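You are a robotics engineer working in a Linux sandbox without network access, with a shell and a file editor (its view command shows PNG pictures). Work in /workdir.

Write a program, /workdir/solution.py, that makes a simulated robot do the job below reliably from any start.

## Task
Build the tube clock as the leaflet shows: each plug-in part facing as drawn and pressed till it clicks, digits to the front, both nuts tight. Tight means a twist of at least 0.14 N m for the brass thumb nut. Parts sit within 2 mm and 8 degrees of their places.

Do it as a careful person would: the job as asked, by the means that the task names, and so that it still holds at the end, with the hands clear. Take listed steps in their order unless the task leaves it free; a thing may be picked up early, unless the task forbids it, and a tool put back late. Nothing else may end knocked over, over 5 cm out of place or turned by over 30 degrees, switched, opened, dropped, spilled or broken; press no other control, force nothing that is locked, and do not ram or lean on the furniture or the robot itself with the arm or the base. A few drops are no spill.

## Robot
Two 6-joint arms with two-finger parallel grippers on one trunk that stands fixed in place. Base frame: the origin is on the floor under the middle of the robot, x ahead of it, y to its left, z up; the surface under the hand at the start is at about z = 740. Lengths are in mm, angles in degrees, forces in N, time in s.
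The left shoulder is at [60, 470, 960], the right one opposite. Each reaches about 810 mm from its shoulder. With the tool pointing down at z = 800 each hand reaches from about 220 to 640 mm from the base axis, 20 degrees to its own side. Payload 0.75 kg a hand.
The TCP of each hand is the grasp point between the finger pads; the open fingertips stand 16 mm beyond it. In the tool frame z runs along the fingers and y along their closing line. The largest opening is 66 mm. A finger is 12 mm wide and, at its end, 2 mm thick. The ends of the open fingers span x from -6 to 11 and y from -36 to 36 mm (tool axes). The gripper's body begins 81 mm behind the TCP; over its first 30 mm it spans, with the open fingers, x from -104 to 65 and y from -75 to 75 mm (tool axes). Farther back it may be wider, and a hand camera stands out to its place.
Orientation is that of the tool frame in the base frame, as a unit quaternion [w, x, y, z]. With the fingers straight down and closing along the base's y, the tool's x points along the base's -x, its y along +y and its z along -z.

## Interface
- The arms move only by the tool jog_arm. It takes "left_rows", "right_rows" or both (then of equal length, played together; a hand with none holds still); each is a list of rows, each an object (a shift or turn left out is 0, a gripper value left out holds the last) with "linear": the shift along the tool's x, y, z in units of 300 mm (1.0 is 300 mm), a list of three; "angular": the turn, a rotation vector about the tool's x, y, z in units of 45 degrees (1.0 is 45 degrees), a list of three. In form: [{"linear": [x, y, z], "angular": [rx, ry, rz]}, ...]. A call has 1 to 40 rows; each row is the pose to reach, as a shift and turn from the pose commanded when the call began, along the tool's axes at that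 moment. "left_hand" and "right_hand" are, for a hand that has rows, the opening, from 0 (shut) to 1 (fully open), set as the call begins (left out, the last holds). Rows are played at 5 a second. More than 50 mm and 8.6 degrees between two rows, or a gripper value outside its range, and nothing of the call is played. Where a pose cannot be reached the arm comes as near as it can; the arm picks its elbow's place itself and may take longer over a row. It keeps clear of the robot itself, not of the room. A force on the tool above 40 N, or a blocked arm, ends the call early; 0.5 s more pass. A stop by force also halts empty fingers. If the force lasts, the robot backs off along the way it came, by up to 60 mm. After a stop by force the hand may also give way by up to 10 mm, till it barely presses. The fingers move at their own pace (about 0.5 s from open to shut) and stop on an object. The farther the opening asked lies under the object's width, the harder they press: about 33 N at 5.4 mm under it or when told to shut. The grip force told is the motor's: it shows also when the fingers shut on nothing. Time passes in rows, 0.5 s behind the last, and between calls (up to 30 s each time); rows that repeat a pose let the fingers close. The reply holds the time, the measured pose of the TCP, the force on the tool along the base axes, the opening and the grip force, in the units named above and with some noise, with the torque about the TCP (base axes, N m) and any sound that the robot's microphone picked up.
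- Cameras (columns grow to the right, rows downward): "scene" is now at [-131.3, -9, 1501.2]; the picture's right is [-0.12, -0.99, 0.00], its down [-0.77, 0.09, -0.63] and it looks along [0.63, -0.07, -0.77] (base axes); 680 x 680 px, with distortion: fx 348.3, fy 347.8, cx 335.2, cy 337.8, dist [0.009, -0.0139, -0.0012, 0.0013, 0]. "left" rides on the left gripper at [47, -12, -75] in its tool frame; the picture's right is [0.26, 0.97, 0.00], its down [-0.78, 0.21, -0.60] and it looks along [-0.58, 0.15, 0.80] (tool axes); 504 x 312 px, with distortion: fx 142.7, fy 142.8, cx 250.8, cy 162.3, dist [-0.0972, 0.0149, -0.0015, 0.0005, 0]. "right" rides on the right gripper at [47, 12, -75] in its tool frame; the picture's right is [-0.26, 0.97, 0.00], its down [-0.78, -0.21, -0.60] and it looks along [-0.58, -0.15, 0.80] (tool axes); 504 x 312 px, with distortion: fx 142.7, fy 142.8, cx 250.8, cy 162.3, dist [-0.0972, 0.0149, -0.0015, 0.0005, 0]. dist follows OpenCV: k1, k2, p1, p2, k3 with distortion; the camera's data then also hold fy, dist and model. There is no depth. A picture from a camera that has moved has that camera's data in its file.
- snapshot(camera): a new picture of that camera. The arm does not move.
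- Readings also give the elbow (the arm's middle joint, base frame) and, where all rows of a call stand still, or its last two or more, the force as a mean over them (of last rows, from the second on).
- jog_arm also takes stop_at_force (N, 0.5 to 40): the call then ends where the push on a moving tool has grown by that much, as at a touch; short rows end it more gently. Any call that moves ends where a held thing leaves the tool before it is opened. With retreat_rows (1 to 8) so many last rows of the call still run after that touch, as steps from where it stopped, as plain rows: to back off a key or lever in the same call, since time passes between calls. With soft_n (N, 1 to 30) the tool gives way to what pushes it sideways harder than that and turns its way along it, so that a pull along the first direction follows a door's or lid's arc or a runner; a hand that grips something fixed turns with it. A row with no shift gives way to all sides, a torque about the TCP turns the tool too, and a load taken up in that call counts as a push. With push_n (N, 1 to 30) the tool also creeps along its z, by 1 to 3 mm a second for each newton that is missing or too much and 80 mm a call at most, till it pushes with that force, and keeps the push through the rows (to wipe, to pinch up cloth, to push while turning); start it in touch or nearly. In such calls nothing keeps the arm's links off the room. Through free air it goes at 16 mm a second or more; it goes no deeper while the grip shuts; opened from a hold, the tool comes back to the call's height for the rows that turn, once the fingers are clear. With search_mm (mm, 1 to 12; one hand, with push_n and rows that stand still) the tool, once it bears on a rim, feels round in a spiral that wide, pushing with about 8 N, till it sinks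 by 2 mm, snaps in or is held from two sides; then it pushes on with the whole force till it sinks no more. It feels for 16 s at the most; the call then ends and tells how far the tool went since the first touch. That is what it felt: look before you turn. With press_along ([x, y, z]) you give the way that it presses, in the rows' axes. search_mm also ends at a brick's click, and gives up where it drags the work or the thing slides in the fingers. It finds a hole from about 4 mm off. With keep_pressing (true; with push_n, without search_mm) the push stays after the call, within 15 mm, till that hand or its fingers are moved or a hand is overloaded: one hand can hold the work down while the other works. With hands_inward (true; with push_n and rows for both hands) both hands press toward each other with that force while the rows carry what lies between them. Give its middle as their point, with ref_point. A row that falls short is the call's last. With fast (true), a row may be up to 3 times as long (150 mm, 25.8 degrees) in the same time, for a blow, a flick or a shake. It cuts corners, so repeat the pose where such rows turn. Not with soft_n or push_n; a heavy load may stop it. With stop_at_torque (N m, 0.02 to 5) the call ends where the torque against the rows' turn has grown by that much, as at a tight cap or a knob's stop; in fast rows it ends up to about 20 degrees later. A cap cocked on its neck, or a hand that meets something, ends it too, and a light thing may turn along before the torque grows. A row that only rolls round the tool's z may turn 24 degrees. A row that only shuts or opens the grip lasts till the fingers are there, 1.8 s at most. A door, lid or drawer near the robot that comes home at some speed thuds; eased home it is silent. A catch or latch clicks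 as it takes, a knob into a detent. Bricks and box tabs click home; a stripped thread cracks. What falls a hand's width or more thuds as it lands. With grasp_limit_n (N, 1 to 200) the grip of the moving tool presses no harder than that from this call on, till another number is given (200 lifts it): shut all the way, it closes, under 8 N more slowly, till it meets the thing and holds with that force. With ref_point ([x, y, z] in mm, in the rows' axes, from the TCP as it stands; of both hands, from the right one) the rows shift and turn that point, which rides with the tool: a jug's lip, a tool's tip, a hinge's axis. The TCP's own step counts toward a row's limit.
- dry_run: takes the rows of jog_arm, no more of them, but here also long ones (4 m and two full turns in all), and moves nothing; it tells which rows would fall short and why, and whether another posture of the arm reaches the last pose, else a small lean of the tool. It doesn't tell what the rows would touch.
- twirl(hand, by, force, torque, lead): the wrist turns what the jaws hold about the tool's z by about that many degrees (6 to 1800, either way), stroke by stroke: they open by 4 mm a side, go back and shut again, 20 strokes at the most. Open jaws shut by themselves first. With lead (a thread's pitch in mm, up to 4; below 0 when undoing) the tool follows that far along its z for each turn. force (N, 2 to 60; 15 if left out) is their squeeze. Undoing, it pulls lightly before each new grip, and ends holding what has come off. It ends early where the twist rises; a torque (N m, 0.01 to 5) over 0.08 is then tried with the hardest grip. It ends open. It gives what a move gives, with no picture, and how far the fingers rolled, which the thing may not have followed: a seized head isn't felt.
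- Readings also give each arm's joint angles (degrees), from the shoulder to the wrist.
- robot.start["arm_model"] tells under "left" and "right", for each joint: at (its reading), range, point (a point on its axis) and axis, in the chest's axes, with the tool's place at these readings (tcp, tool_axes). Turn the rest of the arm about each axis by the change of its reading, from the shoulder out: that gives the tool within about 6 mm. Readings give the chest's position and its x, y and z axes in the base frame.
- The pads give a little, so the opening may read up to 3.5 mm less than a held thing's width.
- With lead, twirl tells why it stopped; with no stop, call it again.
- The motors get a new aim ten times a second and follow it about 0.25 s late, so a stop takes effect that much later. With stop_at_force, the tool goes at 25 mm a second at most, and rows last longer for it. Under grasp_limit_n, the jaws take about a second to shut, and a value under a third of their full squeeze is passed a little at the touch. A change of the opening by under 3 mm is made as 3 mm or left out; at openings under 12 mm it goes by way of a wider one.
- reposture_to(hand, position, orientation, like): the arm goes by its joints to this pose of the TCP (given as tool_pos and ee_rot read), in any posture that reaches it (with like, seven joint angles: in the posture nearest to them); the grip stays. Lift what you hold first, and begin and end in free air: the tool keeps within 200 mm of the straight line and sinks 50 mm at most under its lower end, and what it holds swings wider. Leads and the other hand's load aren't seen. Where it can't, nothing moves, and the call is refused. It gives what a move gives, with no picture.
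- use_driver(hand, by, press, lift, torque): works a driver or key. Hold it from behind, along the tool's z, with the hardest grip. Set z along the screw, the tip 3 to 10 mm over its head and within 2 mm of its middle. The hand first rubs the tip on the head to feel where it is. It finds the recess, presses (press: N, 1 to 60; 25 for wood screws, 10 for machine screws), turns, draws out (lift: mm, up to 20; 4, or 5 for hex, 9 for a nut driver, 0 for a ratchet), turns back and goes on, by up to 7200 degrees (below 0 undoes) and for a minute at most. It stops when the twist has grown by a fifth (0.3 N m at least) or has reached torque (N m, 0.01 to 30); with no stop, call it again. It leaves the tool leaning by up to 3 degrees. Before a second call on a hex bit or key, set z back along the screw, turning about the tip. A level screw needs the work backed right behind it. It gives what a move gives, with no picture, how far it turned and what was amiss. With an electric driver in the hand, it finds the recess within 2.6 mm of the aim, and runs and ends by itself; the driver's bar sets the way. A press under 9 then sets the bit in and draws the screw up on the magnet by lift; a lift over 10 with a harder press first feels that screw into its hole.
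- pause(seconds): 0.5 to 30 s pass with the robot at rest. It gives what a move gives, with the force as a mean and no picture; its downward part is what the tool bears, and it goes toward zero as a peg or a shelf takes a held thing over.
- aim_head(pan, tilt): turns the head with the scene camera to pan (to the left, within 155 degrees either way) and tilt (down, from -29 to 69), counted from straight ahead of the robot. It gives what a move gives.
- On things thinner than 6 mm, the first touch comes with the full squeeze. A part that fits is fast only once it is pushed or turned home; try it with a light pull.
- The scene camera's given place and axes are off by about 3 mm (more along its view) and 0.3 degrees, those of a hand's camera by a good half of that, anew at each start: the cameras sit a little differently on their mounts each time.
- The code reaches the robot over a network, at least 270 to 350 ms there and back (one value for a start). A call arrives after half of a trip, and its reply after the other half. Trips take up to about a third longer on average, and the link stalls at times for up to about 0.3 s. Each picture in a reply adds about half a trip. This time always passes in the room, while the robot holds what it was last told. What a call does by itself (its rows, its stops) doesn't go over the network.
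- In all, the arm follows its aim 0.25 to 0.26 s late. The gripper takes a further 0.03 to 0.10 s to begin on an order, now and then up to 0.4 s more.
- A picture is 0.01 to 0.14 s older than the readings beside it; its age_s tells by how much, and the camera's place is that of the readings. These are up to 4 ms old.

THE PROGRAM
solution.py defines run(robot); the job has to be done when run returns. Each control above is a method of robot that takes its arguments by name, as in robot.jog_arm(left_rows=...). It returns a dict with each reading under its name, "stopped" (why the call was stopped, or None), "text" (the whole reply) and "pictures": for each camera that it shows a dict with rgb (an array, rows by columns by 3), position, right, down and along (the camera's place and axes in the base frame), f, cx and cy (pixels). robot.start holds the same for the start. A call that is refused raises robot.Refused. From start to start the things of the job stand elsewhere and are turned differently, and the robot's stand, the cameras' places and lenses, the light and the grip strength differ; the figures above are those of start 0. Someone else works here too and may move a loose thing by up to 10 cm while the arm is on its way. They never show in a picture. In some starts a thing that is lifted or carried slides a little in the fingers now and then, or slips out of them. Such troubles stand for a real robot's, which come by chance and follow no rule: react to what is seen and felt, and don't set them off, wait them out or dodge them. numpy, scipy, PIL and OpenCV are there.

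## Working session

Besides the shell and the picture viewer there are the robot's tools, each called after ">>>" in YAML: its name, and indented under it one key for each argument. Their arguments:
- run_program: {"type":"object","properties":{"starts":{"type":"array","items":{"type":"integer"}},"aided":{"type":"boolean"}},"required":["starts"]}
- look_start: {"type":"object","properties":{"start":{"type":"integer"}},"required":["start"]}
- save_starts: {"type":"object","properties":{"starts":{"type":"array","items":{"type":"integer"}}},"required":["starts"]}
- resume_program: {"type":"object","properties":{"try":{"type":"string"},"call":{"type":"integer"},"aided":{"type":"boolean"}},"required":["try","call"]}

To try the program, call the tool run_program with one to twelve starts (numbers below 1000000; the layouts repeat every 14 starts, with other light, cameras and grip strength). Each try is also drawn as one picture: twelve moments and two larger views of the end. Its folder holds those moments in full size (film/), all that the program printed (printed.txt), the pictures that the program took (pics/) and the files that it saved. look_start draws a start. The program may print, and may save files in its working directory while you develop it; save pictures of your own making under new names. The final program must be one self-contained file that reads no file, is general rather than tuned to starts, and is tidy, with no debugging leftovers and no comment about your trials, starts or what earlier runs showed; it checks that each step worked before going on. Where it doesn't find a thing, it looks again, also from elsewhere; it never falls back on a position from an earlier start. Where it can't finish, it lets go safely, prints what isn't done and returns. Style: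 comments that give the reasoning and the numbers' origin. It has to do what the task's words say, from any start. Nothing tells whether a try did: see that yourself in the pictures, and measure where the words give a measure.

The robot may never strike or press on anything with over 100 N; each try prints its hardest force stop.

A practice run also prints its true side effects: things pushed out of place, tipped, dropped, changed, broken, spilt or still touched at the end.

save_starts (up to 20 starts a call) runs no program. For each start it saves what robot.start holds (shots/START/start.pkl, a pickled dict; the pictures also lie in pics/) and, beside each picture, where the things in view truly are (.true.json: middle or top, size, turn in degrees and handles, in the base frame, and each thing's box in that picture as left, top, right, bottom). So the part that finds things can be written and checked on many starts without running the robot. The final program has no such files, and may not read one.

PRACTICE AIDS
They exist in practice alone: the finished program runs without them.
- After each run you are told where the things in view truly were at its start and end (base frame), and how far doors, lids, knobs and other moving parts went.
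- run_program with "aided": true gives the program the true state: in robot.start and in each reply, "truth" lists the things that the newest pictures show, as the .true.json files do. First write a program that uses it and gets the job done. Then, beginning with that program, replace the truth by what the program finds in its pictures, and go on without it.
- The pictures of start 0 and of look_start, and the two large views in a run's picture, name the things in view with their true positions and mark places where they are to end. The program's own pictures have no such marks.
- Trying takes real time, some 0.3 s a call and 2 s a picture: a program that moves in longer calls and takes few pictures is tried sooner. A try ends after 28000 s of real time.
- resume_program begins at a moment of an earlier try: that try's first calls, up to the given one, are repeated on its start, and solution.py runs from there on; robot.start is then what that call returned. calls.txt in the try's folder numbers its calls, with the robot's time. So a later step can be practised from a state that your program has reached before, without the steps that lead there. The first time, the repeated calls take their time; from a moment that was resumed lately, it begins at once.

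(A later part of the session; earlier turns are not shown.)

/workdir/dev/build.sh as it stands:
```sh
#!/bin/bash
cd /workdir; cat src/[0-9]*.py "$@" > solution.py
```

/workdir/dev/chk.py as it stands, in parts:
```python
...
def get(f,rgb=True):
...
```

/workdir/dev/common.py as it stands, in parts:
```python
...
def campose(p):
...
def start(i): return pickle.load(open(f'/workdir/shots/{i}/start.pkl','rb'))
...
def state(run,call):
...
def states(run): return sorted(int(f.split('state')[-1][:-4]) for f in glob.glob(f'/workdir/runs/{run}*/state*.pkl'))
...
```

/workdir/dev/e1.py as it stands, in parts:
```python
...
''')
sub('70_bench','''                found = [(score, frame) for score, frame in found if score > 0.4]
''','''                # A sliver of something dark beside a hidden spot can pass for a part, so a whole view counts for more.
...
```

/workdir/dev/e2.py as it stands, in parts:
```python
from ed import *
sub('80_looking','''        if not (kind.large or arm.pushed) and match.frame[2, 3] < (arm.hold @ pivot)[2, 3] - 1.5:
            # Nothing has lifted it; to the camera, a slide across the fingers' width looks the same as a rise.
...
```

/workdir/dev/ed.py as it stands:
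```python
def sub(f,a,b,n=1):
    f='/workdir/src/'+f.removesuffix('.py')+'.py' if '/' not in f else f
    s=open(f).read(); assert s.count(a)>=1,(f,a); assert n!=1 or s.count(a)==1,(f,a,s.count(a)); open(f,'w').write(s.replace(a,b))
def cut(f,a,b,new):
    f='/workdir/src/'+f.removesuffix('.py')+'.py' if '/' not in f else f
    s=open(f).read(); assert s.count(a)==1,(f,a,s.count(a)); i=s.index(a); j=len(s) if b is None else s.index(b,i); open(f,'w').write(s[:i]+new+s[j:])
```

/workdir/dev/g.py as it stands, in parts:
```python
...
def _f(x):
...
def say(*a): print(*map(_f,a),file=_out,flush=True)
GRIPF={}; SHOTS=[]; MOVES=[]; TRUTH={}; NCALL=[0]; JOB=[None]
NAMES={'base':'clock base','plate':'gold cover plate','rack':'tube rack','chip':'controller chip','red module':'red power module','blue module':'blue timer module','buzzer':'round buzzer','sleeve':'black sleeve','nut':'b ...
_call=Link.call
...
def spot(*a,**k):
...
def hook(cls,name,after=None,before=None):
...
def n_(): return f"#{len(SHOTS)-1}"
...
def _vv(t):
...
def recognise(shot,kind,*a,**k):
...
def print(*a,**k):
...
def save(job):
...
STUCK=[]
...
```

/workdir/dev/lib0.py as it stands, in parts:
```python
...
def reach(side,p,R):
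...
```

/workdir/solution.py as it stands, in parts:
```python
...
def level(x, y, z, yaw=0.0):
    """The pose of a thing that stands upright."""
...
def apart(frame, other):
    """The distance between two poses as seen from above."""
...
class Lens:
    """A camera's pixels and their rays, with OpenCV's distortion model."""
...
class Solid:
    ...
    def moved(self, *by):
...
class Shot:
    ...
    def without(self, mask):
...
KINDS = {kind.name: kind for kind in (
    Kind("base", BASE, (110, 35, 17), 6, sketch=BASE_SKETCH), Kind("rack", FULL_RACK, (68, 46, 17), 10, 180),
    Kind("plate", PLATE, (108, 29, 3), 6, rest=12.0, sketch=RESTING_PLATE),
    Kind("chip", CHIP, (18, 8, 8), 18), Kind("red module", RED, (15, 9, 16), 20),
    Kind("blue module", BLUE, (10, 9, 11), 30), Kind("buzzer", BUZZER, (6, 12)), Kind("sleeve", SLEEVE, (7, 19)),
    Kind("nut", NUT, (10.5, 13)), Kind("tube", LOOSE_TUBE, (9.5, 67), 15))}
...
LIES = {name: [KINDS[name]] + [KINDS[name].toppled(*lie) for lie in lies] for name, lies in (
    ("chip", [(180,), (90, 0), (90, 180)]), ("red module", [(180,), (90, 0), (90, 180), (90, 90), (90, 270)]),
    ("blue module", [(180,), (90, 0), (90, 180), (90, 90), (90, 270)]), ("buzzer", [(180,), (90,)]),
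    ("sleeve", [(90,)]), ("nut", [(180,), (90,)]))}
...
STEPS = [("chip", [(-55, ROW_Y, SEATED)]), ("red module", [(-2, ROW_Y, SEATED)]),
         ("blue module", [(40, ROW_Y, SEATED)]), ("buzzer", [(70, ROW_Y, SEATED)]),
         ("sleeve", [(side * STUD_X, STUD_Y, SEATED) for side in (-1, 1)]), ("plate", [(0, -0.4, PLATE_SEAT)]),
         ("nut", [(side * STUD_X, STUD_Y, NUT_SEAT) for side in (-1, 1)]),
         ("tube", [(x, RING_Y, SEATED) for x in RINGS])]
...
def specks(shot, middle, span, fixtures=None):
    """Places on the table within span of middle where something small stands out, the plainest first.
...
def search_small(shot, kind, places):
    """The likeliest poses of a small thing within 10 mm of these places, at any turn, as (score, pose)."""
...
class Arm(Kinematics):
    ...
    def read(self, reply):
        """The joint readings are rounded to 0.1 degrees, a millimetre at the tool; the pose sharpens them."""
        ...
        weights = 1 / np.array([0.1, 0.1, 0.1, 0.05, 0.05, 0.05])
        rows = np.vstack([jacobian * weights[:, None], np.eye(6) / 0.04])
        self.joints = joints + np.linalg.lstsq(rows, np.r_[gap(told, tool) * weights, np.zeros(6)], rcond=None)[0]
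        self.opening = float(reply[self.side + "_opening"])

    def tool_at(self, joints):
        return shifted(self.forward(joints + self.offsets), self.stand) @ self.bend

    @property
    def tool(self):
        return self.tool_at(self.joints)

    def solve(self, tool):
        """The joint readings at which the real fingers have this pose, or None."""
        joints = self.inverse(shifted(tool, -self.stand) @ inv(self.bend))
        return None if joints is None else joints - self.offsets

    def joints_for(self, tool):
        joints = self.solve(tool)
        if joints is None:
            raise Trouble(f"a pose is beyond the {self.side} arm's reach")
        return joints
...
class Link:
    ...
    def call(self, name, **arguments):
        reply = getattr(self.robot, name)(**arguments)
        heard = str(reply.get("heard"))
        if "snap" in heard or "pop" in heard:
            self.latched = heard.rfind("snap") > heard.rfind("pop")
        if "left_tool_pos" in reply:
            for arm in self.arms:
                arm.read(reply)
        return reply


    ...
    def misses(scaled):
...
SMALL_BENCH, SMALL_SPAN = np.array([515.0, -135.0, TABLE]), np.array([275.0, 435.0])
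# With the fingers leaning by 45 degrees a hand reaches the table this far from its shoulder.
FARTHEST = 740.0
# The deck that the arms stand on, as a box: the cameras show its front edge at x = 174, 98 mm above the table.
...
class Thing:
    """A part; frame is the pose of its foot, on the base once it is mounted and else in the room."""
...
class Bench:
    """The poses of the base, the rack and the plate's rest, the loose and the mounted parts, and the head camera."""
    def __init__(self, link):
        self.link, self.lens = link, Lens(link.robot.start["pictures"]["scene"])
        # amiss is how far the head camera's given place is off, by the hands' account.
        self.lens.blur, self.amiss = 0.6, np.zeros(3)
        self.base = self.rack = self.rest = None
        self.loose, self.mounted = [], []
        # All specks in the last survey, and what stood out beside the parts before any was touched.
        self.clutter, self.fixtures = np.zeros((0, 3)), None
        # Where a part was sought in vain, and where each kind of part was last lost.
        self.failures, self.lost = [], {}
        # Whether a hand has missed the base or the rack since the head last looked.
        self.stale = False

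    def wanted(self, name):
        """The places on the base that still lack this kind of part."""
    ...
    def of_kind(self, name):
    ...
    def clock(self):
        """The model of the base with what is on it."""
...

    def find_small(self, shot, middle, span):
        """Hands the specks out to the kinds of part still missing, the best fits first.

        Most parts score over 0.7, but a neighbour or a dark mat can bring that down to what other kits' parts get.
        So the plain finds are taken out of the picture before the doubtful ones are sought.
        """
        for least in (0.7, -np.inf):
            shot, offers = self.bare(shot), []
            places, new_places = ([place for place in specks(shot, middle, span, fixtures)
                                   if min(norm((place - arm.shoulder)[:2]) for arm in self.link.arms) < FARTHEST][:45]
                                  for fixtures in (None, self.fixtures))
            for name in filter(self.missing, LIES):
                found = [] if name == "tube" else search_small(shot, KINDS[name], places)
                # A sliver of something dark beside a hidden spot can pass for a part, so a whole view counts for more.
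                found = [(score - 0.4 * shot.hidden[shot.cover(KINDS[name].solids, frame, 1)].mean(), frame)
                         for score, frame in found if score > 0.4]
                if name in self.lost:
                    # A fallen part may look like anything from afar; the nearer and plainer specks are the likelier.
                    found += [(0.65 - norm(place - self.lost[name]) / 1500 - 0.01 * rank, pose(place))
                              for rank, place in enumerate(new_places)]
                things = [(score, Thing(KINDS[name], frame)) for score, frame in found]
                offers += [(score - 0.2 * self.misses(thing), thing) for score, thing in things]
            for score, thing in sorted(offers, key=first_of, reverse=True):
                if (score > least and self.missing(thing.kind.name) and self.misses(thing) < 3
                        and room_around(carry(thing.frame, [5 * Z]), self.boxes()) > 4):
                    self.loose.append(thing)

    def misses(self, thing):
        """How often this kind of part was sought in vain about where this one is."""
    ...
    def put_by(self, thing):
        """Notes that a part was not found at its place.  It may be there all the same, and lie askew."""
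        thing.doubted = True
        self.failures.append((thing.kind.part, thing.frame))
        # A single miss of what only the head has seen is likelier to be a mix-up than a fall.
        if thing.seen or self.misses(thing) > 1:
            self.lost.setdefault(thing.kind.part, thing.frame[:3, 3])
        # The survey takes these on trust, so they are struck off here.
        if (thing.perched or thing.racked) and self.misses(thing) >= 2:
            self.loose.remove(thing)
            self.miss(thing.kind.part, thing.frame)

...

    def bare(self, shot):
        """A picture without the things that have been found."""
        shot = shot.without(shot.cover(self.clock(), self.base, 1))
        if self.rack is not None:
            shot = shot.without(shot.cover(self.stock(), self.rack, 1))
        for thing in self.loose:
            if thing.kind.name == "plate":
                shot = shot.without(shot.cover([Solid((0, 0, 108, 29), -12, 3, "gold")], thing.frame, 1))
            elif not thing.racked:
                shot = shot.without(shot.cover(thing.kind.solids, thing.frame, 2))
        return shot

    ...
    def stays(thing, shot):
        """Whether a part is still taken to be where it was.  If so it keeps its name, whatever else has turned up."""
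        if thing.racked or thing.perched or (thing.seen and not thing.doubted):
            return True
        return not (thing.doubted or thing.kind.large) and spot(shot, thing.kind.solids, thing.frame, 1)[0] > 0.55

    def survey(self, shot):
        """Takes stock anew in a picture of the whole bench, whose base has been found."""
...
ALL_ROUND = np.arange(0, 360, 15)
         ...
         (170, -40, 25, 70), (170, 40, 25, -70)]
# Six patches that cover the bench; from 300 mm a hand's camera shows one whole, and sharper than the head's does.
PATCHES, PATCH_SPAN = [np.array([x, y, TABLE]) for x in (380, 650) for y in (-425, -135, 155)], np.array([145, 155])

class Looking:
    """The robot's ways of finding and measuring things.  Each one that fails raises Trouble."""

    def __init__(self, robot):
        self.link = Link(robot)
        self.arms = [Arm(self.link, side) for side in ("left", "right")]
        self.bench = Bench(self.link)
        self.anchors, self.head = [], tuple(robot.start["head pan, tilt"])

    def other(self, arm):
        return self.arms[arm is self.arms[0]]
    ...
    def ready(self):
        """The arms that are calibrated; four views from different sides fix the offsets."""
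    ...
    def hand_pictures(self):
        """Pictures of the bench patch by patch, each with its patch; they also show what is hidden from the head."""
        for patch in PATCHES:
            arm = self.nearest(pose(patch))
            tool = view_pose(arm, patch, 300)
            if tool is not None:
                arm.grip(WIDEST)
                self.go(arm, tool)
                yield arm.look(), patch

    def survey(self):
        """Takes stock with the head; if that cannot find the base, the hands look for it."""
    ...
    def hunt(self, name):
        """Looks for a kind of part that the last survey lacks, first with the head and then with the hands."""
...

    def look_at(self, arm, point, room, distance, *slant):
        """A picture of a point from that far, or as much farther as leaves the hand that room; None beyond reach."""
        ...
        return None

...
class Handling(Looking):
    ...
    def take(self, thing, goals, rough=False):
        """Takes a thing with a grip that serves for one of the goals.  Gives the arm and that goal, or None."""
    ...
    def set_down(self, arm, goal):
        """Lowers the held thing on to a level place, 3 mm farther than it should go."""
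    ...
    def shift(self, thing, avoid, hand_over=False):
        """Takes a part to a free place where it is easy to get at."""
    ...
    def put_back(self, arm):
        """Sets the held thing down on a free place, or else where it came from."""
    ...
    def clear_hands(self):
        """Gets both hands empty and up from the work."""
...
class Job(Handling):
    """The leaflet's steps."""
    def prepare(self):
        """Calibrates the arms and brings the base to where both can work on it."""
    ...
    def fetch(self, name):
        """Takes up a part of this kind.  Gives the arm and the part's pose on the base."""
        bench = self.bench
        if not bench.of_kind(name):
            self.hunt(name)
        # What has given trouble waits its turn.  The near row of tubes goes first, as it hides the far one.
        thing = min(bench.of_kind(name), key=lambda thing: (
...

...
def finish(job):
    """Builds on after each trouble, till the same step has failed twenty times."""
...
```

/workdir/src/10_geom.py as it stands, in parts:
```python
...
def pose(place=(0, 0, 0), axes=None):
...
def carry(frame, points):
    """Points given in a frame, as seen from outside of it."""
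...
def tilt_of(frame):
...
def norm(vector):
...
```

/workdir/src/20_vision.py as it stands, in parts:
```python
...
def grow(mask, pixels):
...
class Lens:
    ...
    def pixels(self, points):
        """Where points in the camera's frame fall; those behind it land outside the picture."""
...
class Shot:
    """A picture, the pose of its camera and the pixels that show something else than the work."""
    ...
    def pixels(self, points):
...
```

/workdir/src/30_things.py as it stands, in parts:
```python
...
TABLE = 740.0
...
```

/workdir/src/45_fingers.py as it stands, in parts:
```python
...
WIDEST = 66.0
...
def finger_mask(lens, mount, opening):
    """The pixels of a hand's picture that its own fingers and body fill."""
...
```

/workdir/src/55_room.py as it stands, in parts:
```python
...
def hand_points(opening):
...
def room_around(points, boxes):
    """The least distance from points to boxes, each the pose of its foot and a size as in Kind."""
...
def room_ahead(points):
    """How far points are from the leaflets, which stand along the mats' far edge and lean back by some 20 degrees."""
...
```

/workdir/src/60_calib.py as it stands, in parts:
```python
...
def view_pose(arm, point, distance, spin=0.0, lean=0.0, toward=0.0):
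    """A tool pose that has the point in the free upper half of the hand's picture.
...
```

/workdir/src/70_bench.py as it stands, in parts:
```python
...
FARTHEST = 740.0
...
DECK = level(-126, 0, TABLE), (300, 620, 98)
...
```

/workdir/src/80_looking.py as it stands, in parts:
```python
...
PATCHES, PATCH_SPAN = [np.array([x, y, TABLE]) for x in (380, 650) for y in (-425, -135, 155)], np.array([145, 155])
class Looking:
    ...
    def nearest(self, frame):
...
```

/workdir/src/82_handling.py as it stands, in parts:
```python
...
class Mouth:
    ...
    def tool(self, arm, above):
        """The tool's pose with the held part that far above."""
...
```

```bash
cd /workdir/dev; export OMP_NUM_THREADS=1; cat > m9.py <<'E'
from common import *
run='066_start51'
job=state(run,states(run)[2]); b=job.bench
def cover(patches,span,dist):
    xs,ys=np.arange(780,194,-15),np.arange(300,-571,-15); G=np.stack(np.meshgrid(xs,ys,indexing='ij'),-1); P=np.dstack([G,np.full(G.shape[:2],745.)])
    res=np.full(G.shape[:2],99.)
    for p in patches:
        arm=job.nearest(pose(p)); tool=view_pose(arm,p,dist)
        if tool is None: print('none',p); continue
        cloud=carry(tool,hand_points(WIDEST)); 
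        print(p[:2],arm.side[0],'tilt %.0f deck %.0f ahead %.0f'%(180-tilt_of(tool),room_around(cloud,[DECK]),room_ahead(cloud)),end='; ')
        cam=tool@arm.mount; m=grow(finger_mask(arm.lens,arm.mount,WIDEST),4); sh=Shot(np.zeros((312,504,3),np.float32),arm.lens,cam)
        at=sh.pixels(P); ok=(at[...,0]>8)&(at[...,0]<496)&(at[...,1]>8)&(at[...,1]<304)
        a=np.clip(at,0,(503,311)).astype(int); ok&=~m[a[...,1],a[...,0]]
        eye=cam[:3,3]; t=(838-P[...,2])/(eye[2]-P[...,2]); ok&=P[...,0]+t*(eye[0]-P[...,0])>178
        ok&=(np.abs(G-p[:2])<=span).all(-1)
        r=np.linalg.norm(P-eye,axis=-1); res=np.where(ok,np.minimum(res,r/143),res)
    print()
    far=np.min([np.linalg.norm(G-a.shoulder[:2],axis=-1) for a in job.arms],0)>FARTHEST
    for x,row,f in list(zip(xs,res,far))[::2]: print(x,''.join(' ' if k else '#' if v>9 else str(int(v*10//3)%10) for v,k in zip(row,f)))
cover(PATCHES,PATCH_SPAN,300)
cover([np.array([x,y,TABLE]) for x in (250,430,620) for y in (-460,-240,-20,200)],np.array([175,160]),230)
E
python m9.py
```

```text
[ 380. -425.] r tilt 0 deck 229 ahead 292; [ 380. -135.] r tilt 0 deck 205 ahead 289; [380. 155.] l tilt 0 deck 206 ahead 289; [ 650. -425.] r tilt 8 deck 414 ahead 73; [ 650. -135.] r tilt 16 deck 364 ahead 97; [650. 155.] l tilt 16 deck 364 ahead 99; 
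780 8                                       ###8888888888888###
750 8888888                           888888###8777777788888###
720 88777777777                   777777778877#7777777777778888
690 777777777777777           777777777777777777777777777777788
660 777777777777777777     777777776677777777777777777777777777
630 77766666666667777777777777766666666667777776666666667777777
600 76666666666666677777777776666666666666677766666666666777777
570 66666666666666667777777766666666666666677766666666666677777
540 #########6666666777777776666666#################66666777777
510 8888888877778888777777778888777788888888##8877777778888##77
480 8887777777777777888888877777777777777888###777777777777####
450 8777777777777777777887777777777777777778###7777777777777788
420 77777777777777777777777777777777777777777777777777777777778
390 777777776667777777####7777777666777777777777776667777777777
360 7777776666666777777##77777766666667777777777666666677777777
330 77777766666667777777777777666666667777777777666666677777777
300 ####7776666677777777777777766666677###777777766666777777777
270 ########777777777777777777777777###############777777777778
240 ###########777777778777777777##############################
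210 ###########################################################
[ 250. -460.] r tilt 0 deck 93 ahead 393; [ 250. -240.] r tilt 0 deck 64 ahead 388; [250. -20.] r tilt 0 deck 57 ahead 408; [250. 200.] l tilt 0 deck 62 ahead 394; [ 430. -460.] r tilt 0 deck 240 ahead 215; [ 430. -240.] r tilt 0 deck 222 ahead 199; [430. -20.] r tilt 4 deck 204 ahead 221; [430. 200.] l tilt 0 deck 220 ahead 201; [ 620. -460.] r tilt 0 deck 412 ahead 26; [ 620. -240.] r tilt 8 deck 368 ahead 46; [620. -20.] r tilt 24 deck 306 ahead 103; [620. 200.] l tilt 12 deck 350 ahead 63; 
780 #                                       ######6666666677777
750 #####66                           66666######7666666666666#
720 666#6666666                   6666666666##666776666666666##
690 666666666666667           666666666555566666666555555556###
660 6555555555556##666     555555555555555555555555555555555566
630 55555555555555666555555555555555555555555555555555555555556
600 55555555555555565555555444445555555555555555555555555555556
570 55555555555555555555544444444555555555555555555555555555556
540 6666#44555555555555544446666555555555555#666667665555555556
510 66665555555666555555555555666666655555556666666555555566666
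480 65555555555556656555555555555655555555555555555555555555666
450 5555555555555#665555555555555555555555555555555555555555556
420 55555555555555565555555555555555555555555555555555555555556
390 55555555555555555555555555555555555555555555555555555555556
360 66655555555555555555555556665555555555555666665555555555556
330 66655555555555665555555555566555555555555666666555555555566
300 55555555555556666555555555555565555555555556555555555555566
270 55555555555555655555555555555555555555555555555555555555556
240 55555555555556655555555555555##5555555555555555555555555556
210 #5555555555555###5555555555#6555555555555555555555555555556
```

```bash
cd /workdir/dev; export OMP_NUM_THREADS=1; cp -r ../src ../src_old_068; cat > e3.py <<'E'
from ed import *
sub('70_bench','''# With the fingers leaning by 45 degrees a hand reaches the table this far from its shoulder.
''','''# The table begins at x = 190, but the deck hides its first 50 mm from the head; parts are sought from 8 mm in.
FRONT, HIDDEN = 198.0, 240.0
# With the fingers leaning by 45 degrees a hand reaches the table this far from its shoulder.
''')
sub('70_bench','''        # Where a part was sought in vain, and where each kind of part was last lost.
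        self.failures, self.lost = [], {}
''','''        # Where a part was sought in vain, and where each kind of part was last lost.
        self.failures, self.lost = [], {}
        # The kind of each part that was sought in vain since the hands last combed the bench.
        self.eluded = []
''')
sub('70_bench','''    def find_small(self, shot, middle, span):
''','''    def places(self, shot, middle, span, fixtures=None):
        """The plainest specks within span of middle that lie on the wooden table and within reach."""
        return [place for place in specks(shot, middle, span, fixtures)
                if place[0] > FRONT and place[1] < SMALL_BENCH[1] + SMALL_SPAN[1]
                and min(norm((place - arm.shoulder)[:2]) for arm in self.link.arms) < FARTHEST][:45]

    def find_small(self, shot, middle, span):
''')
cut('70_bench','''            places, new_places = ([place''','''            for name in filter(self.missing, LIES):''','''            places, new_places = (self.places(shot, middle, span, fixtures) for fixtures in (None, self.fixtures))
''')
sub('70_bench','''        self.failures.append((thing.kind.part, thing.frame))
''','''        self.failures.append((thing.kind.part, thing.frame))
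        self.eluded.append(thing.kind.part)
''')
sub('70_bench','''    @property
    def on_table(self):''','''    @property
    def sure(self):
        return self.racked or self.perched or (self.seen and not self.doubted)

    @property
    def on_table(self):''')
sub('70_bench','''        if thing.racked or thing.perched or (thing.seen and not thing.doubted):
            return True
        return not (thing.doubted or thing.kind.large) and spot(shot, thing.kind.solids, thing.frame, 1)[0] > 0.55
''','''        if thing.sure:
            return True
        return not (thing.doubted or thing.kind.large) and spot(shot, thing.kind.solids, thing.frame, 1)[0] > 0.55
''')
cut('80_looking','''# Six patches that cover''','''

class Looking''','''# Twelve patches that cover the bench; from 235 mm a hand's camera shows them twice as sharp as the head's does.
PATCHES = [np.array([x, y, TABLE]) for x in (250, 430, 610) for y in (-460, -240, -20, 200)]
PATCH_SPAN = np.array([175, 160])
''')
sub('80_looking','''view_pose(arm, patch, 300)''','''view_pose(arm, patch, 235)''')
sub('80_looking','''    def look_at(self, arm, point, room, distance, *slant):''','''    def comb(self, name):
        """Puts the best find in all of the hands' pictures in the place of the head's guesses at a small part."""
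        bench, kind, offers = self.bench, KINDS[name], []
        bench.eluded = []
        for shot, patch in self.hand_pictures():
            shot = shot.without(shot.cover(bench.clock(), bench.base, 2))
            places = bench.places(shot, patch, PATCH_SPAN)
            offers += [recognise(shot, kind, frame, 4, [0] if kind.round else range(0, 360, 90))
                       for _, frame in search_small(shot, kind, places)[:4]]
            # A fallen part fits less well, but nothing else lies where the head cannot see.
            offers += [(kind.merit + 0.1, pose(place)) for place in places if place[0] < HIDDEN and name in bench.lost]
        offers = [(score - 0.2 * bench.misses(Thing(kind, frame)), frame) for score, frame in offers
                  if not any(thing.sure and apart(thing.frame, frame) < 14 for thing in bench.loose)]
        score, frame = max(offers, key=first_of, default=(0, None))
        if score > kind.merit:
            bench.loose = [thing for thing in bench.loose if thing.sure or thing.kind.large
                           or (thing.kind.part != name and apart(thing.frame, frame) > 14)] + [Thing(kind, frame)]

    def look_at(self, arm, point, room, distance, *slant):''')
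sub('85_steps','''        if not bench.of_kind(name):
            self.hunt(name)
''','''        # One miss is what a moved part gives; after two, the head is likely not to see it.
        if name not in ("plate", "tube") and bench.eluded.count(name) >= 2:
            self.comb(name)
        if not bench.of_kind(name):
            self.hunt(name)
''')
E
python e3.py; awk 'length>120' ../src/*.py
cat > y.py <<'E'

# ---- strip test: one part is set down where the head cannot see it, and forgotten
hook(Looking,'comb',lambda r,c,j,name: say('comb found',n_(),[(_vv(t),_f(t.frame[:2,3])) for t in j.bench.of_kind(name)]),lambda j,name:(say('== comb',name,NCALL[0],n_()),save(j)))
class Stop(Exception): pass
def main(job):
    b=job.bench
    while len(job.ready())<2:
        try: job.clear_hands(); job.survey(); job.prepare()
        except Trouble as t: print('Trouble',t)
    k=int(abs(job.link.robot.start['right_tool_pos'][1]*10+job.link.robot.start['left_tool_pos'][0]*7+job.link.robot.start['pictures']['scene']['rgb'].sum()))
    rng=np.random.default_rng(k)
    name=['chip','blue module','buzzer','sleeve','nut','red module'][k%6]
    T=[t for t in TRUTH['last'] if t['name']==NAMES['blue module'] and t['centre'][0]<235]
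    if T: name='blue module'; say('natural')
    else:
      for tries in range(4):
        try:
            job.clear_hands(); job.survey()
            if not b.of_kind(name): job.hunt(name)
            t=b.of_kind(name)[0]; old=t.frame.copy(); x,y=rng.uniform(206,222),rng.uniform(-330,150); say('=== PUT',name,x,y)
            taken=job.take(t,[(rng.random()*8,level(x,y,TABLE,a)) for a in ALL_ROUND],True)
            if taken is None: job.shift(t,b.base); continue
            job.set_down(*taken); t.frame=old; t.seen=False; b.fixtures=None if k%4<2 else b.fixtures
            break
        except Trouble as e: print('Trouble',e)
    # only that kind is wanted
    keep=dict(STEPS)[name]; _mount=Job.mount
    def mount(self,n):
        _mount(self,name)
        if not b.wanted(name) or any(t.kind.name=='nut' for t in b.mounted): raise Stop()
    def fetch_only(self,n):
        arm,seat=self.fetch(name); say('=== FETCHED',name,'from',arm.held.frame[:2,3])
        if arm.held.frame[0,3]<240 or SHIFTED: raise Stop()
        self.put_back(arm); t=b.loose[-1]; b.loose.remove(t); OTHER.append(t); b.wanted=lambda n,w=b.wanted: w(n); t.seen=True; t.fumbles=99; b.loose.append(t)
    Job.mount=fetch_only
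    try: finish(job)
    except Stop: 
        for arm in job.arms:
            if arm.held is not None: job.put_back(arm)
        say('== data sweep',n_())
        for shot,patch in job.hand_pictures(): pass
        save(job)
OTHER=[]; SHIFTED=[]
hook(Handling,'shift',None,lambda j,t,*a,**k: t.frame[0,3]<240 and SHIFTED.append(1))
E
./build.sh dev/g.py dev/y.py; cd ..; python -c "import ast;ast.parse(open('solution.py').read())"; grep -n "9 \|stuck" dev/g.py | head -5; sed -n 150,200p dev/g.py
```

```text
155:def _stuck(job):
157:    if STUCK[-9:]==STUCK[-1:]*9: raise KeyError('stuck')
158:hook(Handling,'clear_hands',None,_stuck)
Thing.perched=False; Thing.seen=False; Thing.doubted=False; Thing.fumbles=0; Bench.stale=False

hook(Arm,'read',lambda r,c,arm,reply: setattr(arm,'force',np.array(reply[arm.side+'_wrist_force'],float)))

STUCK=[]
def _stuck(job):
    STUCK.append(job.left_to_do())
    if STUCK[-9:]==STUCK[-1:]*9: raise KeyError('stuck')
hook(Handling,'clear_hands',None,_stuck)
```

```bash
cd /workdir/dev; export OMP_NUM_THREADS=1; cat > e4.py <<'E'
from ed import *
sub('85_steps','''        # One miss is what a moved part gives; after two, the head is likely not to see it.
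        if name not in ("plate", "tube") and bench.eluded.count(name) >= 2:
            self.comb(name)
''','''        if name not in ("plate", "tube") and bench.eludes(name):
            self.comb(name)
''')
sub('70_bench','''    def bare(self, shot):''','''    def eludes(self, name):
        """Whether the head seems not to see a kind of part.  One wrong guess may only mean that it was moved."""
        things = self.of_kind(name)
        return not things or (self.eluded.count(name) >= 2 and not any(thing.sure for thing in things))

    def bare(self, shot):''')
s=open('y.py').read()
a=s.index("        self.put_back(arm); t=b.loose[-1]"); e=s.index("    Job.mount=fetch_only")
s=s[:a]+"""        self.put_back(arm); t=b.loose[-1]; import copy; k2=KINDS['other']=copy.copy(t.kind); k2.part='other'; t.kind=k2; t.seen=True
        w=Bench.wanted; Bench.wanted=lambda s,n: w(s,n)[:1] if n==name else w(s,n)
"""+s[e:]
s=s.replace("    try: finish(job)","    STUCK.clear(); b.eluded=[]\n    try: finish(job)")
open('y.py','w').write(s)
E
python e4.py; echo "KINDS['other']=KINDS['sleeve']" >> common.py; awk 'length>120' ../src/*.py; ./build.sh dev/g.py dev/y.py; cd ..; python -c "import ast;ast.parse(open('solution.py').read())"; cd dev; cat > m10.py <<'E'
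from chk import *
import types,time
# comb on run 86's own calibration pictures, which happen to show the blue module in the strip
job=state('066_start51',64); b=job.bench; b.eluded=[]; d='/workdir/runs/068_start86/pics/'
b.base=level(304,-24,TABLE,-90); b.loose=[]; b.lost={'blue module':np.zeros(3)}
def hp():
    for f in ('100_right','115_right','092_left'):
        j=get(d+f+'.png'); arm=job.arms['right' in f]; L=Lens(j)
        yield Shot(j['rgb'],L,campose(j),finger_mask(L,arm.mount,66)),np.array([250,-20,TABLE])
job.hand_pictures=hp
_r=recognise
def recognise(*a):
    r=_r(*a); print(round(r[0],2),r[1][:2,3]); return r
import chk,common; common.recognise=recognise
t=time.time(); job.comb('blue module'); print([(t.kind.name,t.frame[:2,3]) for t in b.loose],time.time()-t)
E
python m10.py
```

```text
0.96 [210.11 -61.89]
0.0 [333.58  77.06]
0.0 [332.44 -43.81]
0.0 [334.2   80.39]
0.44 [210.28 -60.5 ]
-25.33 [213.57  12.13]
0.74 [200.25 -68.34]
0.0 [272.75  80.85]
0.0 [323.06  84.3 ]
0.0 [312.75  80.66]
[('blue module', array([210.11, -61.89]))] 5.341616153717041
```

```bash
cd /workdir; ls; ls dev src; cat dev/build.sh; cat dev/y.py; cat dev/g.py
```

```text
dev
pics
runs
shots
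solution.py
src
src_old_039
src_old_047
src_old_050
src_old_055
src_old_057
src_old_060
src_old_063
src_old_066
src_old_067
src_old_068
start0
v
dev:
b1.py
b2.py
b3.py
b4.py
ba.pkl
ba1.py
ba2.py
ba3.pkl
ba3.py
ba4.py
baseP.pkl
baseP0.pkl
baseP1.pkl
basefit.pkl
basefit.py
basefit2.py
basefit3.py
basefit4.py
build.sh
chk.py
chk2.py
clean_066.py
clean_067.py
close.pkl
common.py
d1.py
d2.py
d3.py
d4.py
d5.py
d6.py
d7.py
d8.py
d9.py
det.py
e1.py
e10.py
e11.py
e12.py
e13.py
e14.py
e15.py
e16.py
e17.py
e2.py
e3.py
e4.py
e5.py
e6.py
e7.py
e8.py
e9.py
ed.py
fing.pkl
fingers.py
fingers2.py
fingers3.py
g.py
gam.py
gam2.py
gr.py
gr2.py
h.py
id.pkl
id0.py
id1.pkl
id1.py
id2.py
j1.py
j2.py
j3.py
j4.py
k1.py
kin1.pkl
kin1.py
kin2.py
kin3.py
l1.py
l2.py
lay.py
lib0.py
m1.py
m10.py
m2.py
m3.py
m4.py
m5.py
m6.py
m7.py
m8.py
m9.py
mv.py
mv2.py
mv3.py
mv4.py
neg.pkl
o1.txt
o2.txt
ov.py
p1.py
p9.py
parts.py
pl.py
pl.sh
pl2.py
pln.py
prof.py
q1.py
q2.py
q3.py
q4.py
q5.py
r1.py
r2.py
r3.py
r4.py
r5.py
s1.py
shape.py
show.py
stat.sh
sv.py
t1.py
t2.py
t3.py
tube.pkl
tube.py
tube2.py
tube3.py
u1.py
u2.py
u3.pkl
u3.py
u4.py
u5.py
u6.py
u7.py
u8.py
v1.py
v2.py
v3.py
v4.py
v5.py
v6.py
v7.py
view.py
w1.py
w2.py
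w3.py
w4.py
w5.py
w6.py
w7.py
w8.py
x.py
x_047.py
x_drop.py
x_faults.py
x_tube.py
y.py

src:
10_geom.py
20_vision.py
30_things.py
40_look.py
45_fingers.py
50_arm.py
55_room.py
60_calib.py
70_bench.py
75_plan.py
80_looking.py
82_handling.py
85_steps.py
90_run.py
#!/bin/bash
cd /workdir; cat src/[0-9]*.py "$@" > solution.py

# ---- strip test: one part is set down where the head cannot see it, and forgotten
hook(Looking,'comb',lambda r,c,j,name: say('comb found',n_(),[(_vv(t),_f(t.frame[:2,3])) for t in j.bench.of_kind(name)]),lambda j,name:(say('== comb',name,NCALL[0],n_()),save(j)))
class Stop(Exception): pass
def main(job):
    b=job.bench
    while len(job.ready())<2:
        try: job.clear_hands(); job.survey(); job.prepare()
        except Trouble as t: print('Trouble',t)
    k=int(abs(job.link.robot.start['right_tool_pos'][1]*10+job.link.robot.start['left_tool_pos'][0]*7+job.link.robot.start['pictures']['scene']['rgb'].sum()))
    rng=np.random.default_rng(k)
    name=['chip','blue module','buzzer','sleeve','nut','red module'][k%6]
    T=[t for t in TRUTH['last'] if t['name']==NAMES['blue module'] and t['centre'][0]<235]
    if T: name='blue module'; say('natural')
    else:
      for tries in range(4):
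        try:
            job.clear_hands(); job.survey()
            if not b.of_kind(name): job.hunt(name)
            t=b.of_kind(name)[0]; old=t.frame.copy(); x,y=rng.uniform(206,222),rng.uniform(-330,150); say('=== PUT',name,x,y)
            taken=job.take(t,[(rng.random()*8,level(x,y,TABLE,a)) for a in ALL_ROUND],True)
            if taken is None: job.shift(t,b.base); continue
            job.set_down(*taken); t.frame=old; t.seen=False; b.fixtures=None if k%4<2 else b.fixtures
            break
        except Trouble as e: print('Trouble',e)
    # only that kind is wanted
    keep=dict(STEPS)[name]; _mount=Job.mount
    def mount(self,n):
        _mount(self,name)
        if not b.wanted(name) or any(t.kind.name=='nut' for t in b.mounted): raise Stop()
    def fetch_only(self,n):
        arm,seat=self.fetch(name); say('=== FETCHED',name,'from',arm.held.frame[:2,3])
        if arm.held.frame[0,3]<240 or SHIFTED: raise Stop()
        self.put_back(arm); t=b.loose[-1]; import copy; k2=KINDS['other']=copy.copy(t.kind); k2.part='other'; t.kind=k2; t.seen=True
        w=Bench.wanted; Bench.wanted=lambda s,n: w(s,n)[:1] if n==name else w(s,n)
    Job.mount=fetch_only
    STUCK.clear(); b.eluded=[]
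    try: finish(job)
    except Stop: 
        for arm in job.arms:
            if arm.held is not None: job.put_back(arm)
        say('== data sweep',n_())
        for shot,patch in job.hand_pictures(): pass
        save(job)
OTHER=[]; SHIFTED=[]
hook(Handling,'shift',None,lambda j,t,*a,**k: t.frame[0,3]<240 and SHIFTED.append(1))

# ---- dev harness
import time, pickle, os, sys, types, atexit, traceback, glob, copyreg
np.set_printoptions(suppress=True,precision=1,linewidth=200)
_out=open('out.txt','w'); _T0=time.process_time()
def _f(x):
    if isinstance(x,(float,np.floating)): return round(float(x),2)
    if isinstance(x,np.ndarray): return '['+' '.join(f'{v:.1f}' for v in x.ravel())+']'
    return x
def say(*a): print(*map(_f,a),file=_out,flush=True)
GRIPF={}; SHOTS=[]; MOVES=[]; TRUTH={}; NCALL=[0]; JOB=[None]
NAMES={'base':'clock base','plate':'gold cover plate','rack':'tube rack','chip':'controller chip','red module':'red power module','blue module':'blue timer module','buzzer':'round buzzer','sleeve':'black sleeve','nut':'brass thumb nut','tube':'digit tube'}
_call=Link.call
def _logged(self,name,**kw):
    r=_call(self,name,**kw); NCALL[0]+=1
    if r.get('truth'): TRUTH['last']=r['truth']['things'] if isinstance(r['truth'],dict) else r['truth']
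    GRIPF.update({s:r[s+'_grip_force'] for s in ('left','right') if s+'_grip_force' in r})
    if r.get('heard'): say('   HEARD',r['heard'],NCALL[0])
    extra=[l for l in r['text'].split('\n') if l.split(':')[0] not in r and 'joints allow' not in l and l.strip()]
    if name!='snapshot' and (extra or r['stopped'] or 'push_n' in kw): say('   call',NCALL[0],str(r['stopped'])[:64],str(extra)[:200] if extra else '',*[r[k] for k in r if 'since the first' in k])
    if name=='snapshot' and kw['camera']=='scene': SHOTS.append(dict(tag='scene',side='scene',picture={k:v for k,v in r['pictures']['scene'].items() if k!='rgb'},call=NCALL[0],truth=TRUTH.get('last')))
    return r
Link.call=_logged
_look=Arm.look
def _look2(self):
    s=_look(self)
    SHOTS.append(dict(tag=sys._getframe(1).f_code.co_name,side=self.side,camera=s.camera,joints=self.joints.copy(),opening=self.opening,mount=self.mount.copy(),blur=self.lens.blur,call=NCALL[0],truth=TRUTH.get('last'),held=self.held and (self.held.kind.name,self.hold.copy()),base=JOB[0].bench.base))
    return s
Arm.look=_look2
_learn=Arm.learn
def _learn2(self,short,way,travel):
    MOVES.append((self.side,NCALL[0],self.joints.copy(),short.copy(),way.copy(),travel,self.sag.copy(),self.slack.copy(),self.opening,self.held and self.held.kind.name)); _learn(self,short,way,travel)
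Arm.learn=_learn2
LAST={}
_fit=fit
def fit(*a,**k):
    m=_fit(*a,**k); LAST['m']=m; ALLM.append(m); del ALLM[:-6]; return m
ALLM=[]; SPOTS=[]
_spot=spot
def spot(*a,**k):
    r=_spot(*a,**k); SPOTS.append(r[0]); return r
def vs(name,F):
    if name not in KINDS or (name in LIES and 0):
        c=[t for t in TRUTH.get('last') or [] if t['name']==NAMES[name.split(' ',1)[1]]]
        if not c: return ''
        t=min(c,key=lambda t:norm(F[:2,3]-t['centre'][:2])); return f"err {_f(F[:2,3]-t['centre'][:2])} tilt {t.get('tilt')} z {t['foot_top_z']}"
    c=[t for t in TRUTH.get('last') or [] if t['name']==NAMES[name]]
    if not c: return ''
    h=KINDS[name].size[-1] if name!='base' else 49; mid=carry(F,(0,0,h/2)); t=min(c,key=lambda t:norm(mid-t['centre']))
    d=mid-t['centre']; d[2]=mid[2]-sum(t['foot_top_z'])/2
    return f"err {_f(d)}"+('' if KINDS[name].round else f" {wrap(yaw_of(F)-t['yaw'],180 if name=='rack' else 360):.1f}")+(f" tilt {t['tilt']}" if t.get('tilt') else '')
def hook(cls,name,after=None,before=None):
    f=getattr(cls,name)
    def g(*a,**k):
        c=before(*a,**k) if before else None
        r=f(*a,**k)
        if after: after(r,c,*a,**k)
        return r
    setattr(cls,name,g)
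def n_(): return f"#{len(SHOTS)-1}"
hook(Looking,'see_base',lambda r,c,j,arm,shot: (VERB or LAST['m'].score<.6 or norm(gap(j.bench.base,c)[:3])>2.5) and say('   base',n_(),LAST['m'].score,LAST['m'].shown,'moved',gap(j.bench.base,c)[[0,1,2,5]],vs('base',j.bench.base)),lambda j,arm,shot:j.bench.base)
def _ms(): return ' '.join('%.2f'%m.score for m in ALLM[-4:])
hook(Looking,'see_loose',lambda r,c,j,arm,t,s: say('   loose',n_(),t.kind.name,MER[-1] if MER else _ms(),'moved',gap(t.frame,c)[[0,1,5]],vs(t.kind.name,t.frame)),lambda j,arm,t,s:(ALLM.clear(),MER.clear(),t.frame)[2])
hook(Looking,'see_held',lambda r,c,j,arm,shot: say('   held',n_(),LAST['m'].score if arm.hold is not c else 'same',*(['moved',gap(arm.hold,c)] if arm.hold is not c else []),vs(arm.held.kind.name,arm.tool@arm.hold)),lambda j,arm,shot:arm.hold)
hook(Looking,'survey',lambda r,c,j: say('survey',n_(),'base',vs('base',j.bench.base),'|'.join(t.kind.name[:4]+' '+_vv(t) for t in j.bench.loose if not t.racked),'rack',j.bench.rack is not None and vs('rack',j.bench.rack)))
def _vv(t):
    s=vs(t.kind.name,t.frame); return s.replace('err ','') if s else str(_f(t.frame[:2,3]))
hook(Looking,'hunt',lambda r,c,j,name: say('hunt found',n_(),[_vv(t) for t in j.bench.of_kind(name)]),lambda j,name:say('== hunt',name,NCALL[0]))
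hook(Handling,'take',lambda r,c,j,t,*a,**k: r and say('  took',t.kind.name,'open',r[0].opening,'grip',GRIPF[r[0].side],'call',NCALL[0]))
hook(Looking,'face_tube',lambda r,c,j,t: say('  face',n_(),len(SHOTS)-c,'views',LAST['m'].score,vs('tube',t.frame)),lambda j,t:len(SHOTS))
hook(Arm,'press',lambda r,c,arm,F,*a,**k: say('   press',-F[2],'F',arm.force,'moved',gap(arm.tool,c)[:3],arm.held and 'z %.1f'%((inv(JOB[0].bench.base)@arm.tool@arm.hold)[2,3])),lambda arm,*a,**k:arm.tool)
hook(Looking,'see_rack',lambda r,c,j,arm,shot: (VERB or LAST['m'].score<.62) and say('   rack',n_(),LAST['m'].score,LAST['m'].shown,vs('rack',j.bench.rack),'z',j.bench.rack[2,3]-740))
hook(Looking,'learn_arm',lambda r,c,j,arm,v: say('learn',arm.side,len(arm.views),'blur',arm.lens.blur,'mount',arm.mount[:3,3]-arm.told_mount[:3,3],'off',arm.offsets,'stand',arm.stand,vs('base',j.bench.base)))
hook(Looking,'see_mounted',lambda r,c,j,arm,t: say('  mounted',n_(),t.kind.name,LAST['m'].score,gap(r,t.frame),'true',vs(t.kind.name,j.bench.base@t.frame)))
hook(Handling,'land',lambda r,c,j,arm,m,d: say('  land',np.array(m.aside),NCALL[0]-c,'calls depth',r,'at',m.feet(arm,arm.tool)[:,:2]),lambda *a:NCALL[0])
hook(Handling,'lower',lambda r,c,j,arm,m,d: say('  lower',d,'depth',m.depth(arm),'F',arm.force))
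hook(Handling,'feel_table',lambda r,c,j,arm,t,g: say('   table',arm.side,t.frame[2,3]-c[2,3],vs(t.kind.name,t.frame)),lambda j,arm,t,g:t.frame)
hook(Looking,'see_gripped',lambda r,c,j,arm: say('   gripped',n_(),LAST['m'].score,'moved',gap(arm.hold,c)[[0,1,2,5]],'tip',carry(inv(arm.hold),PAD)[:,2].min(),vs(arm.held.kind.name,arm.tool@arm.hold)),lambda j,arm:arm.hold)
def nuts_(): return [(t['foot_top_z'][0],t['yaw']) for t in TRUTH.get('last') or [] if 'nut' in t['name']]
hook(Job,'run_down',lambda r,c,j,*a: say('  down',NCALL[0]-c,'calls',nuts_()),lambda *a:NCALL[0])
hook(Looking,'see_facing',lambda r,c,j,t: say('  facing',n_(),len(SHOTS)-c,'views',r,'true',vs('tube',j.bench.base@t.frame)),lambda j,t:len(SHOTS))
hook(Looking,'examine',lambda r,c,j,t: say('  examined',n_(),t.kind.name,t.frame[:2,3],vs(t.kind.name,t.frame)))
_rc=recognise; MER=[]
def recognise(shot,kind,*a,**k):
    r=_rc(shot,kind,*a,**k); MER.append('%.2f'%r[0])
    if sys._getframe(1).f_code.co_name in ('examine','<listcomp>') and a[1]==6: EXM.setdefault(kind,[]).append(r[0])
    return r
EXM={}
_ex=Looking.examine
def _ex2(self,t):
    EXM.clear()
    try: return _ex(self,t)
    finally: say('  lies',n_(),' | '.join(k.name[:3]+' '+' '.join('%.2f'%v for v in V) for k,V in EXM.items()))
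Looking.examine=_ex2
hook(Job,'align_tube',None,lambda j,t:(say('== align call',NCALL[0]),save(j)))
hook(Job,'tighten',lambda r,c,j,*a: say('  nuts',nuts_()))
def _rec(job):
    say('== recover call',NCALL[0],'last shot',n_(),'last scores',_ms()); say(*[l.strip()[19:] for l in EXC[-1].split('\n') if 'File' in l and not l.endswith('in g')][-5:]); save(job)
hook(Handling,'clear_hands',None,_rec)
EXC=['']
def _ti(self,*a): Exception.__init__(self,*a); EXC.append(''.join(traceback.format_stack()[:-1]))
Trouble.__init__=_ti
hook(Job,'prepare',None,lambda j:save(j))
_plan=plan
def plan(arms,thing,*a,**k):
    r=_plan(arms,thing,*a,**k)
    say('  plan',thing.kind.name,thing.frame[:2,3],yaw_of(thing.frame),*(['none'] if r is None else [r[0].side,'lean %.0f roll %.0f'%tuple(-np.degrees(np.arcsin(r[1].tool[2,:2]))),'w',r[1].width,'to',r[2][:2,3],'leeway',r[0].leeway(thing.frame@r[1].tool),r[0].leeway(r[2]@r[1].tool)])); return r
_print=print
def print(*a,**k):
    _print(*a,**k)
    if 'file' not in k: _print('>>',*a,'call',NCALL[0],'cpu',round(time.process_time()-_T0),file=_out,flush=True)
VERB=False
def dump(): pickle.dump(SHOTS,open('log.pkl','wb')); pickle.dump(MOVES,open('moves.pkl','wb'))
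class _P(pickle.Pickler):
    def persistent_id(self,o):
        if isinstance(o,Kind): return ('kind',o.part,LIES[o.part].index(o) if o.fallen else 0)
        if isinstance(o,Lens): return ('lens',[k for k,v in self.lenses.items() if v is o][0],o.blur)
        if o is self.robot: return ('robot',)
def save(job):
    dump()
    with open(f'state{NCALL[0]}.pkl','wb') as f:
        p=_P(f); p.robot=job.link.robot; p.lenses={a.side:a.lens for a in job.arms}|{'scene':job.bench.lens}; p.dump(job)
    if not os.path.exists('lenses.pkl'): pickle.dump({k:dict(rgb=np.zeros((v.height,v.width),bool),f=v.focus[0],fy=v.focus[1],cx=v.middle[0],cy=v.middle[1],dist=v.dist) for k,v in p.lenses.items()},open('lenses.pkl','wb'))
def restore(robot,run,call):
    d=glob.glob(f'/workdir/runs/{run}*/state{call}.pkl')[0]; L=pickle.load(open(os.path.dirname(d)+'/lenses.pkl','rb'))
    class U(pickle.Unpickler):
        def persistent_load(self,i):
            if i[0]=='kind': return LIES[i[1]][i[2]] if len(i)>2 and i[2] else KINDS[i[1]]
            if i[0]=='robot': return robot
            if not isinstance(L[i[1]],Lens): L[i[1]]=Lens(L[i[1]])
            L[i[1]].blur=i[2]; return L[i[1]]
    NCALL[0]=call; return U(open(d,'rb')).load()
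hook(Job,'mount',None,lambda j,name:(say('==',name,'call',NCALL[0]),save(j)))
hook(Job,'tighten',None,lambda j,*a:(say('== tighten call',NCALL[0]),save(j)))
hook(Job,'place_base',None,lambda j,*a:(say('== place_base call',NCALL[0]),save(j)))
_m=types.ModuleType('sol'); sys.modules['sol']=_m
for _k,_v in list(globals().items()):
    if isinstance(_v,type) and _v.__module__==__name__: _v.__module__='sol'; setattr(_m,_k,_v)
def run(robot):
    job=JOB[0]=restore(robot,*RESUME) if RESUME else Job(robot)
    try: main(job)
    except Exception: say(*[l for l in traceback.format_exc().split('\n') if 'File' in l and not l.endswith('in g')][-5:],traceback.format_exc().split('\n')[-2]); _print('FAILED')
    finally: dump()
RESUME=None
def main(job): finish(job)
hook(Looking,'examine_tube',lambda r,c,j,t: say('  examined tube',n_(),t.kind.name,t.frame[:3,3],yaw_of(t.frame),t.racked,vs(t.kind.name,t.frame)))
_ft=find_tube
def find_tube(*a):
    r=_ft(*a); say('   find_tube',n_(),len(a[0]),r[0],r[1],r[2]); return r
Thing.perched=False; Thing.seen=False; Thing.doubted=False; Thing.fumbles=0; Bench.stale=False

hook(Arm,'read',lambda r,c,arm,reply: setattr(arm,'force',np.array(reply[arm.side+'_wrist_force'],float)))

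STUCK=[]
def _stuck(job):
    STUCK.append(job.left_to_do())
    if STUCK[-9:]==STUCK[-1:]*9: raise KeyError('stuck')
hook(Handling,'clear_hands',None,_stuck)
```

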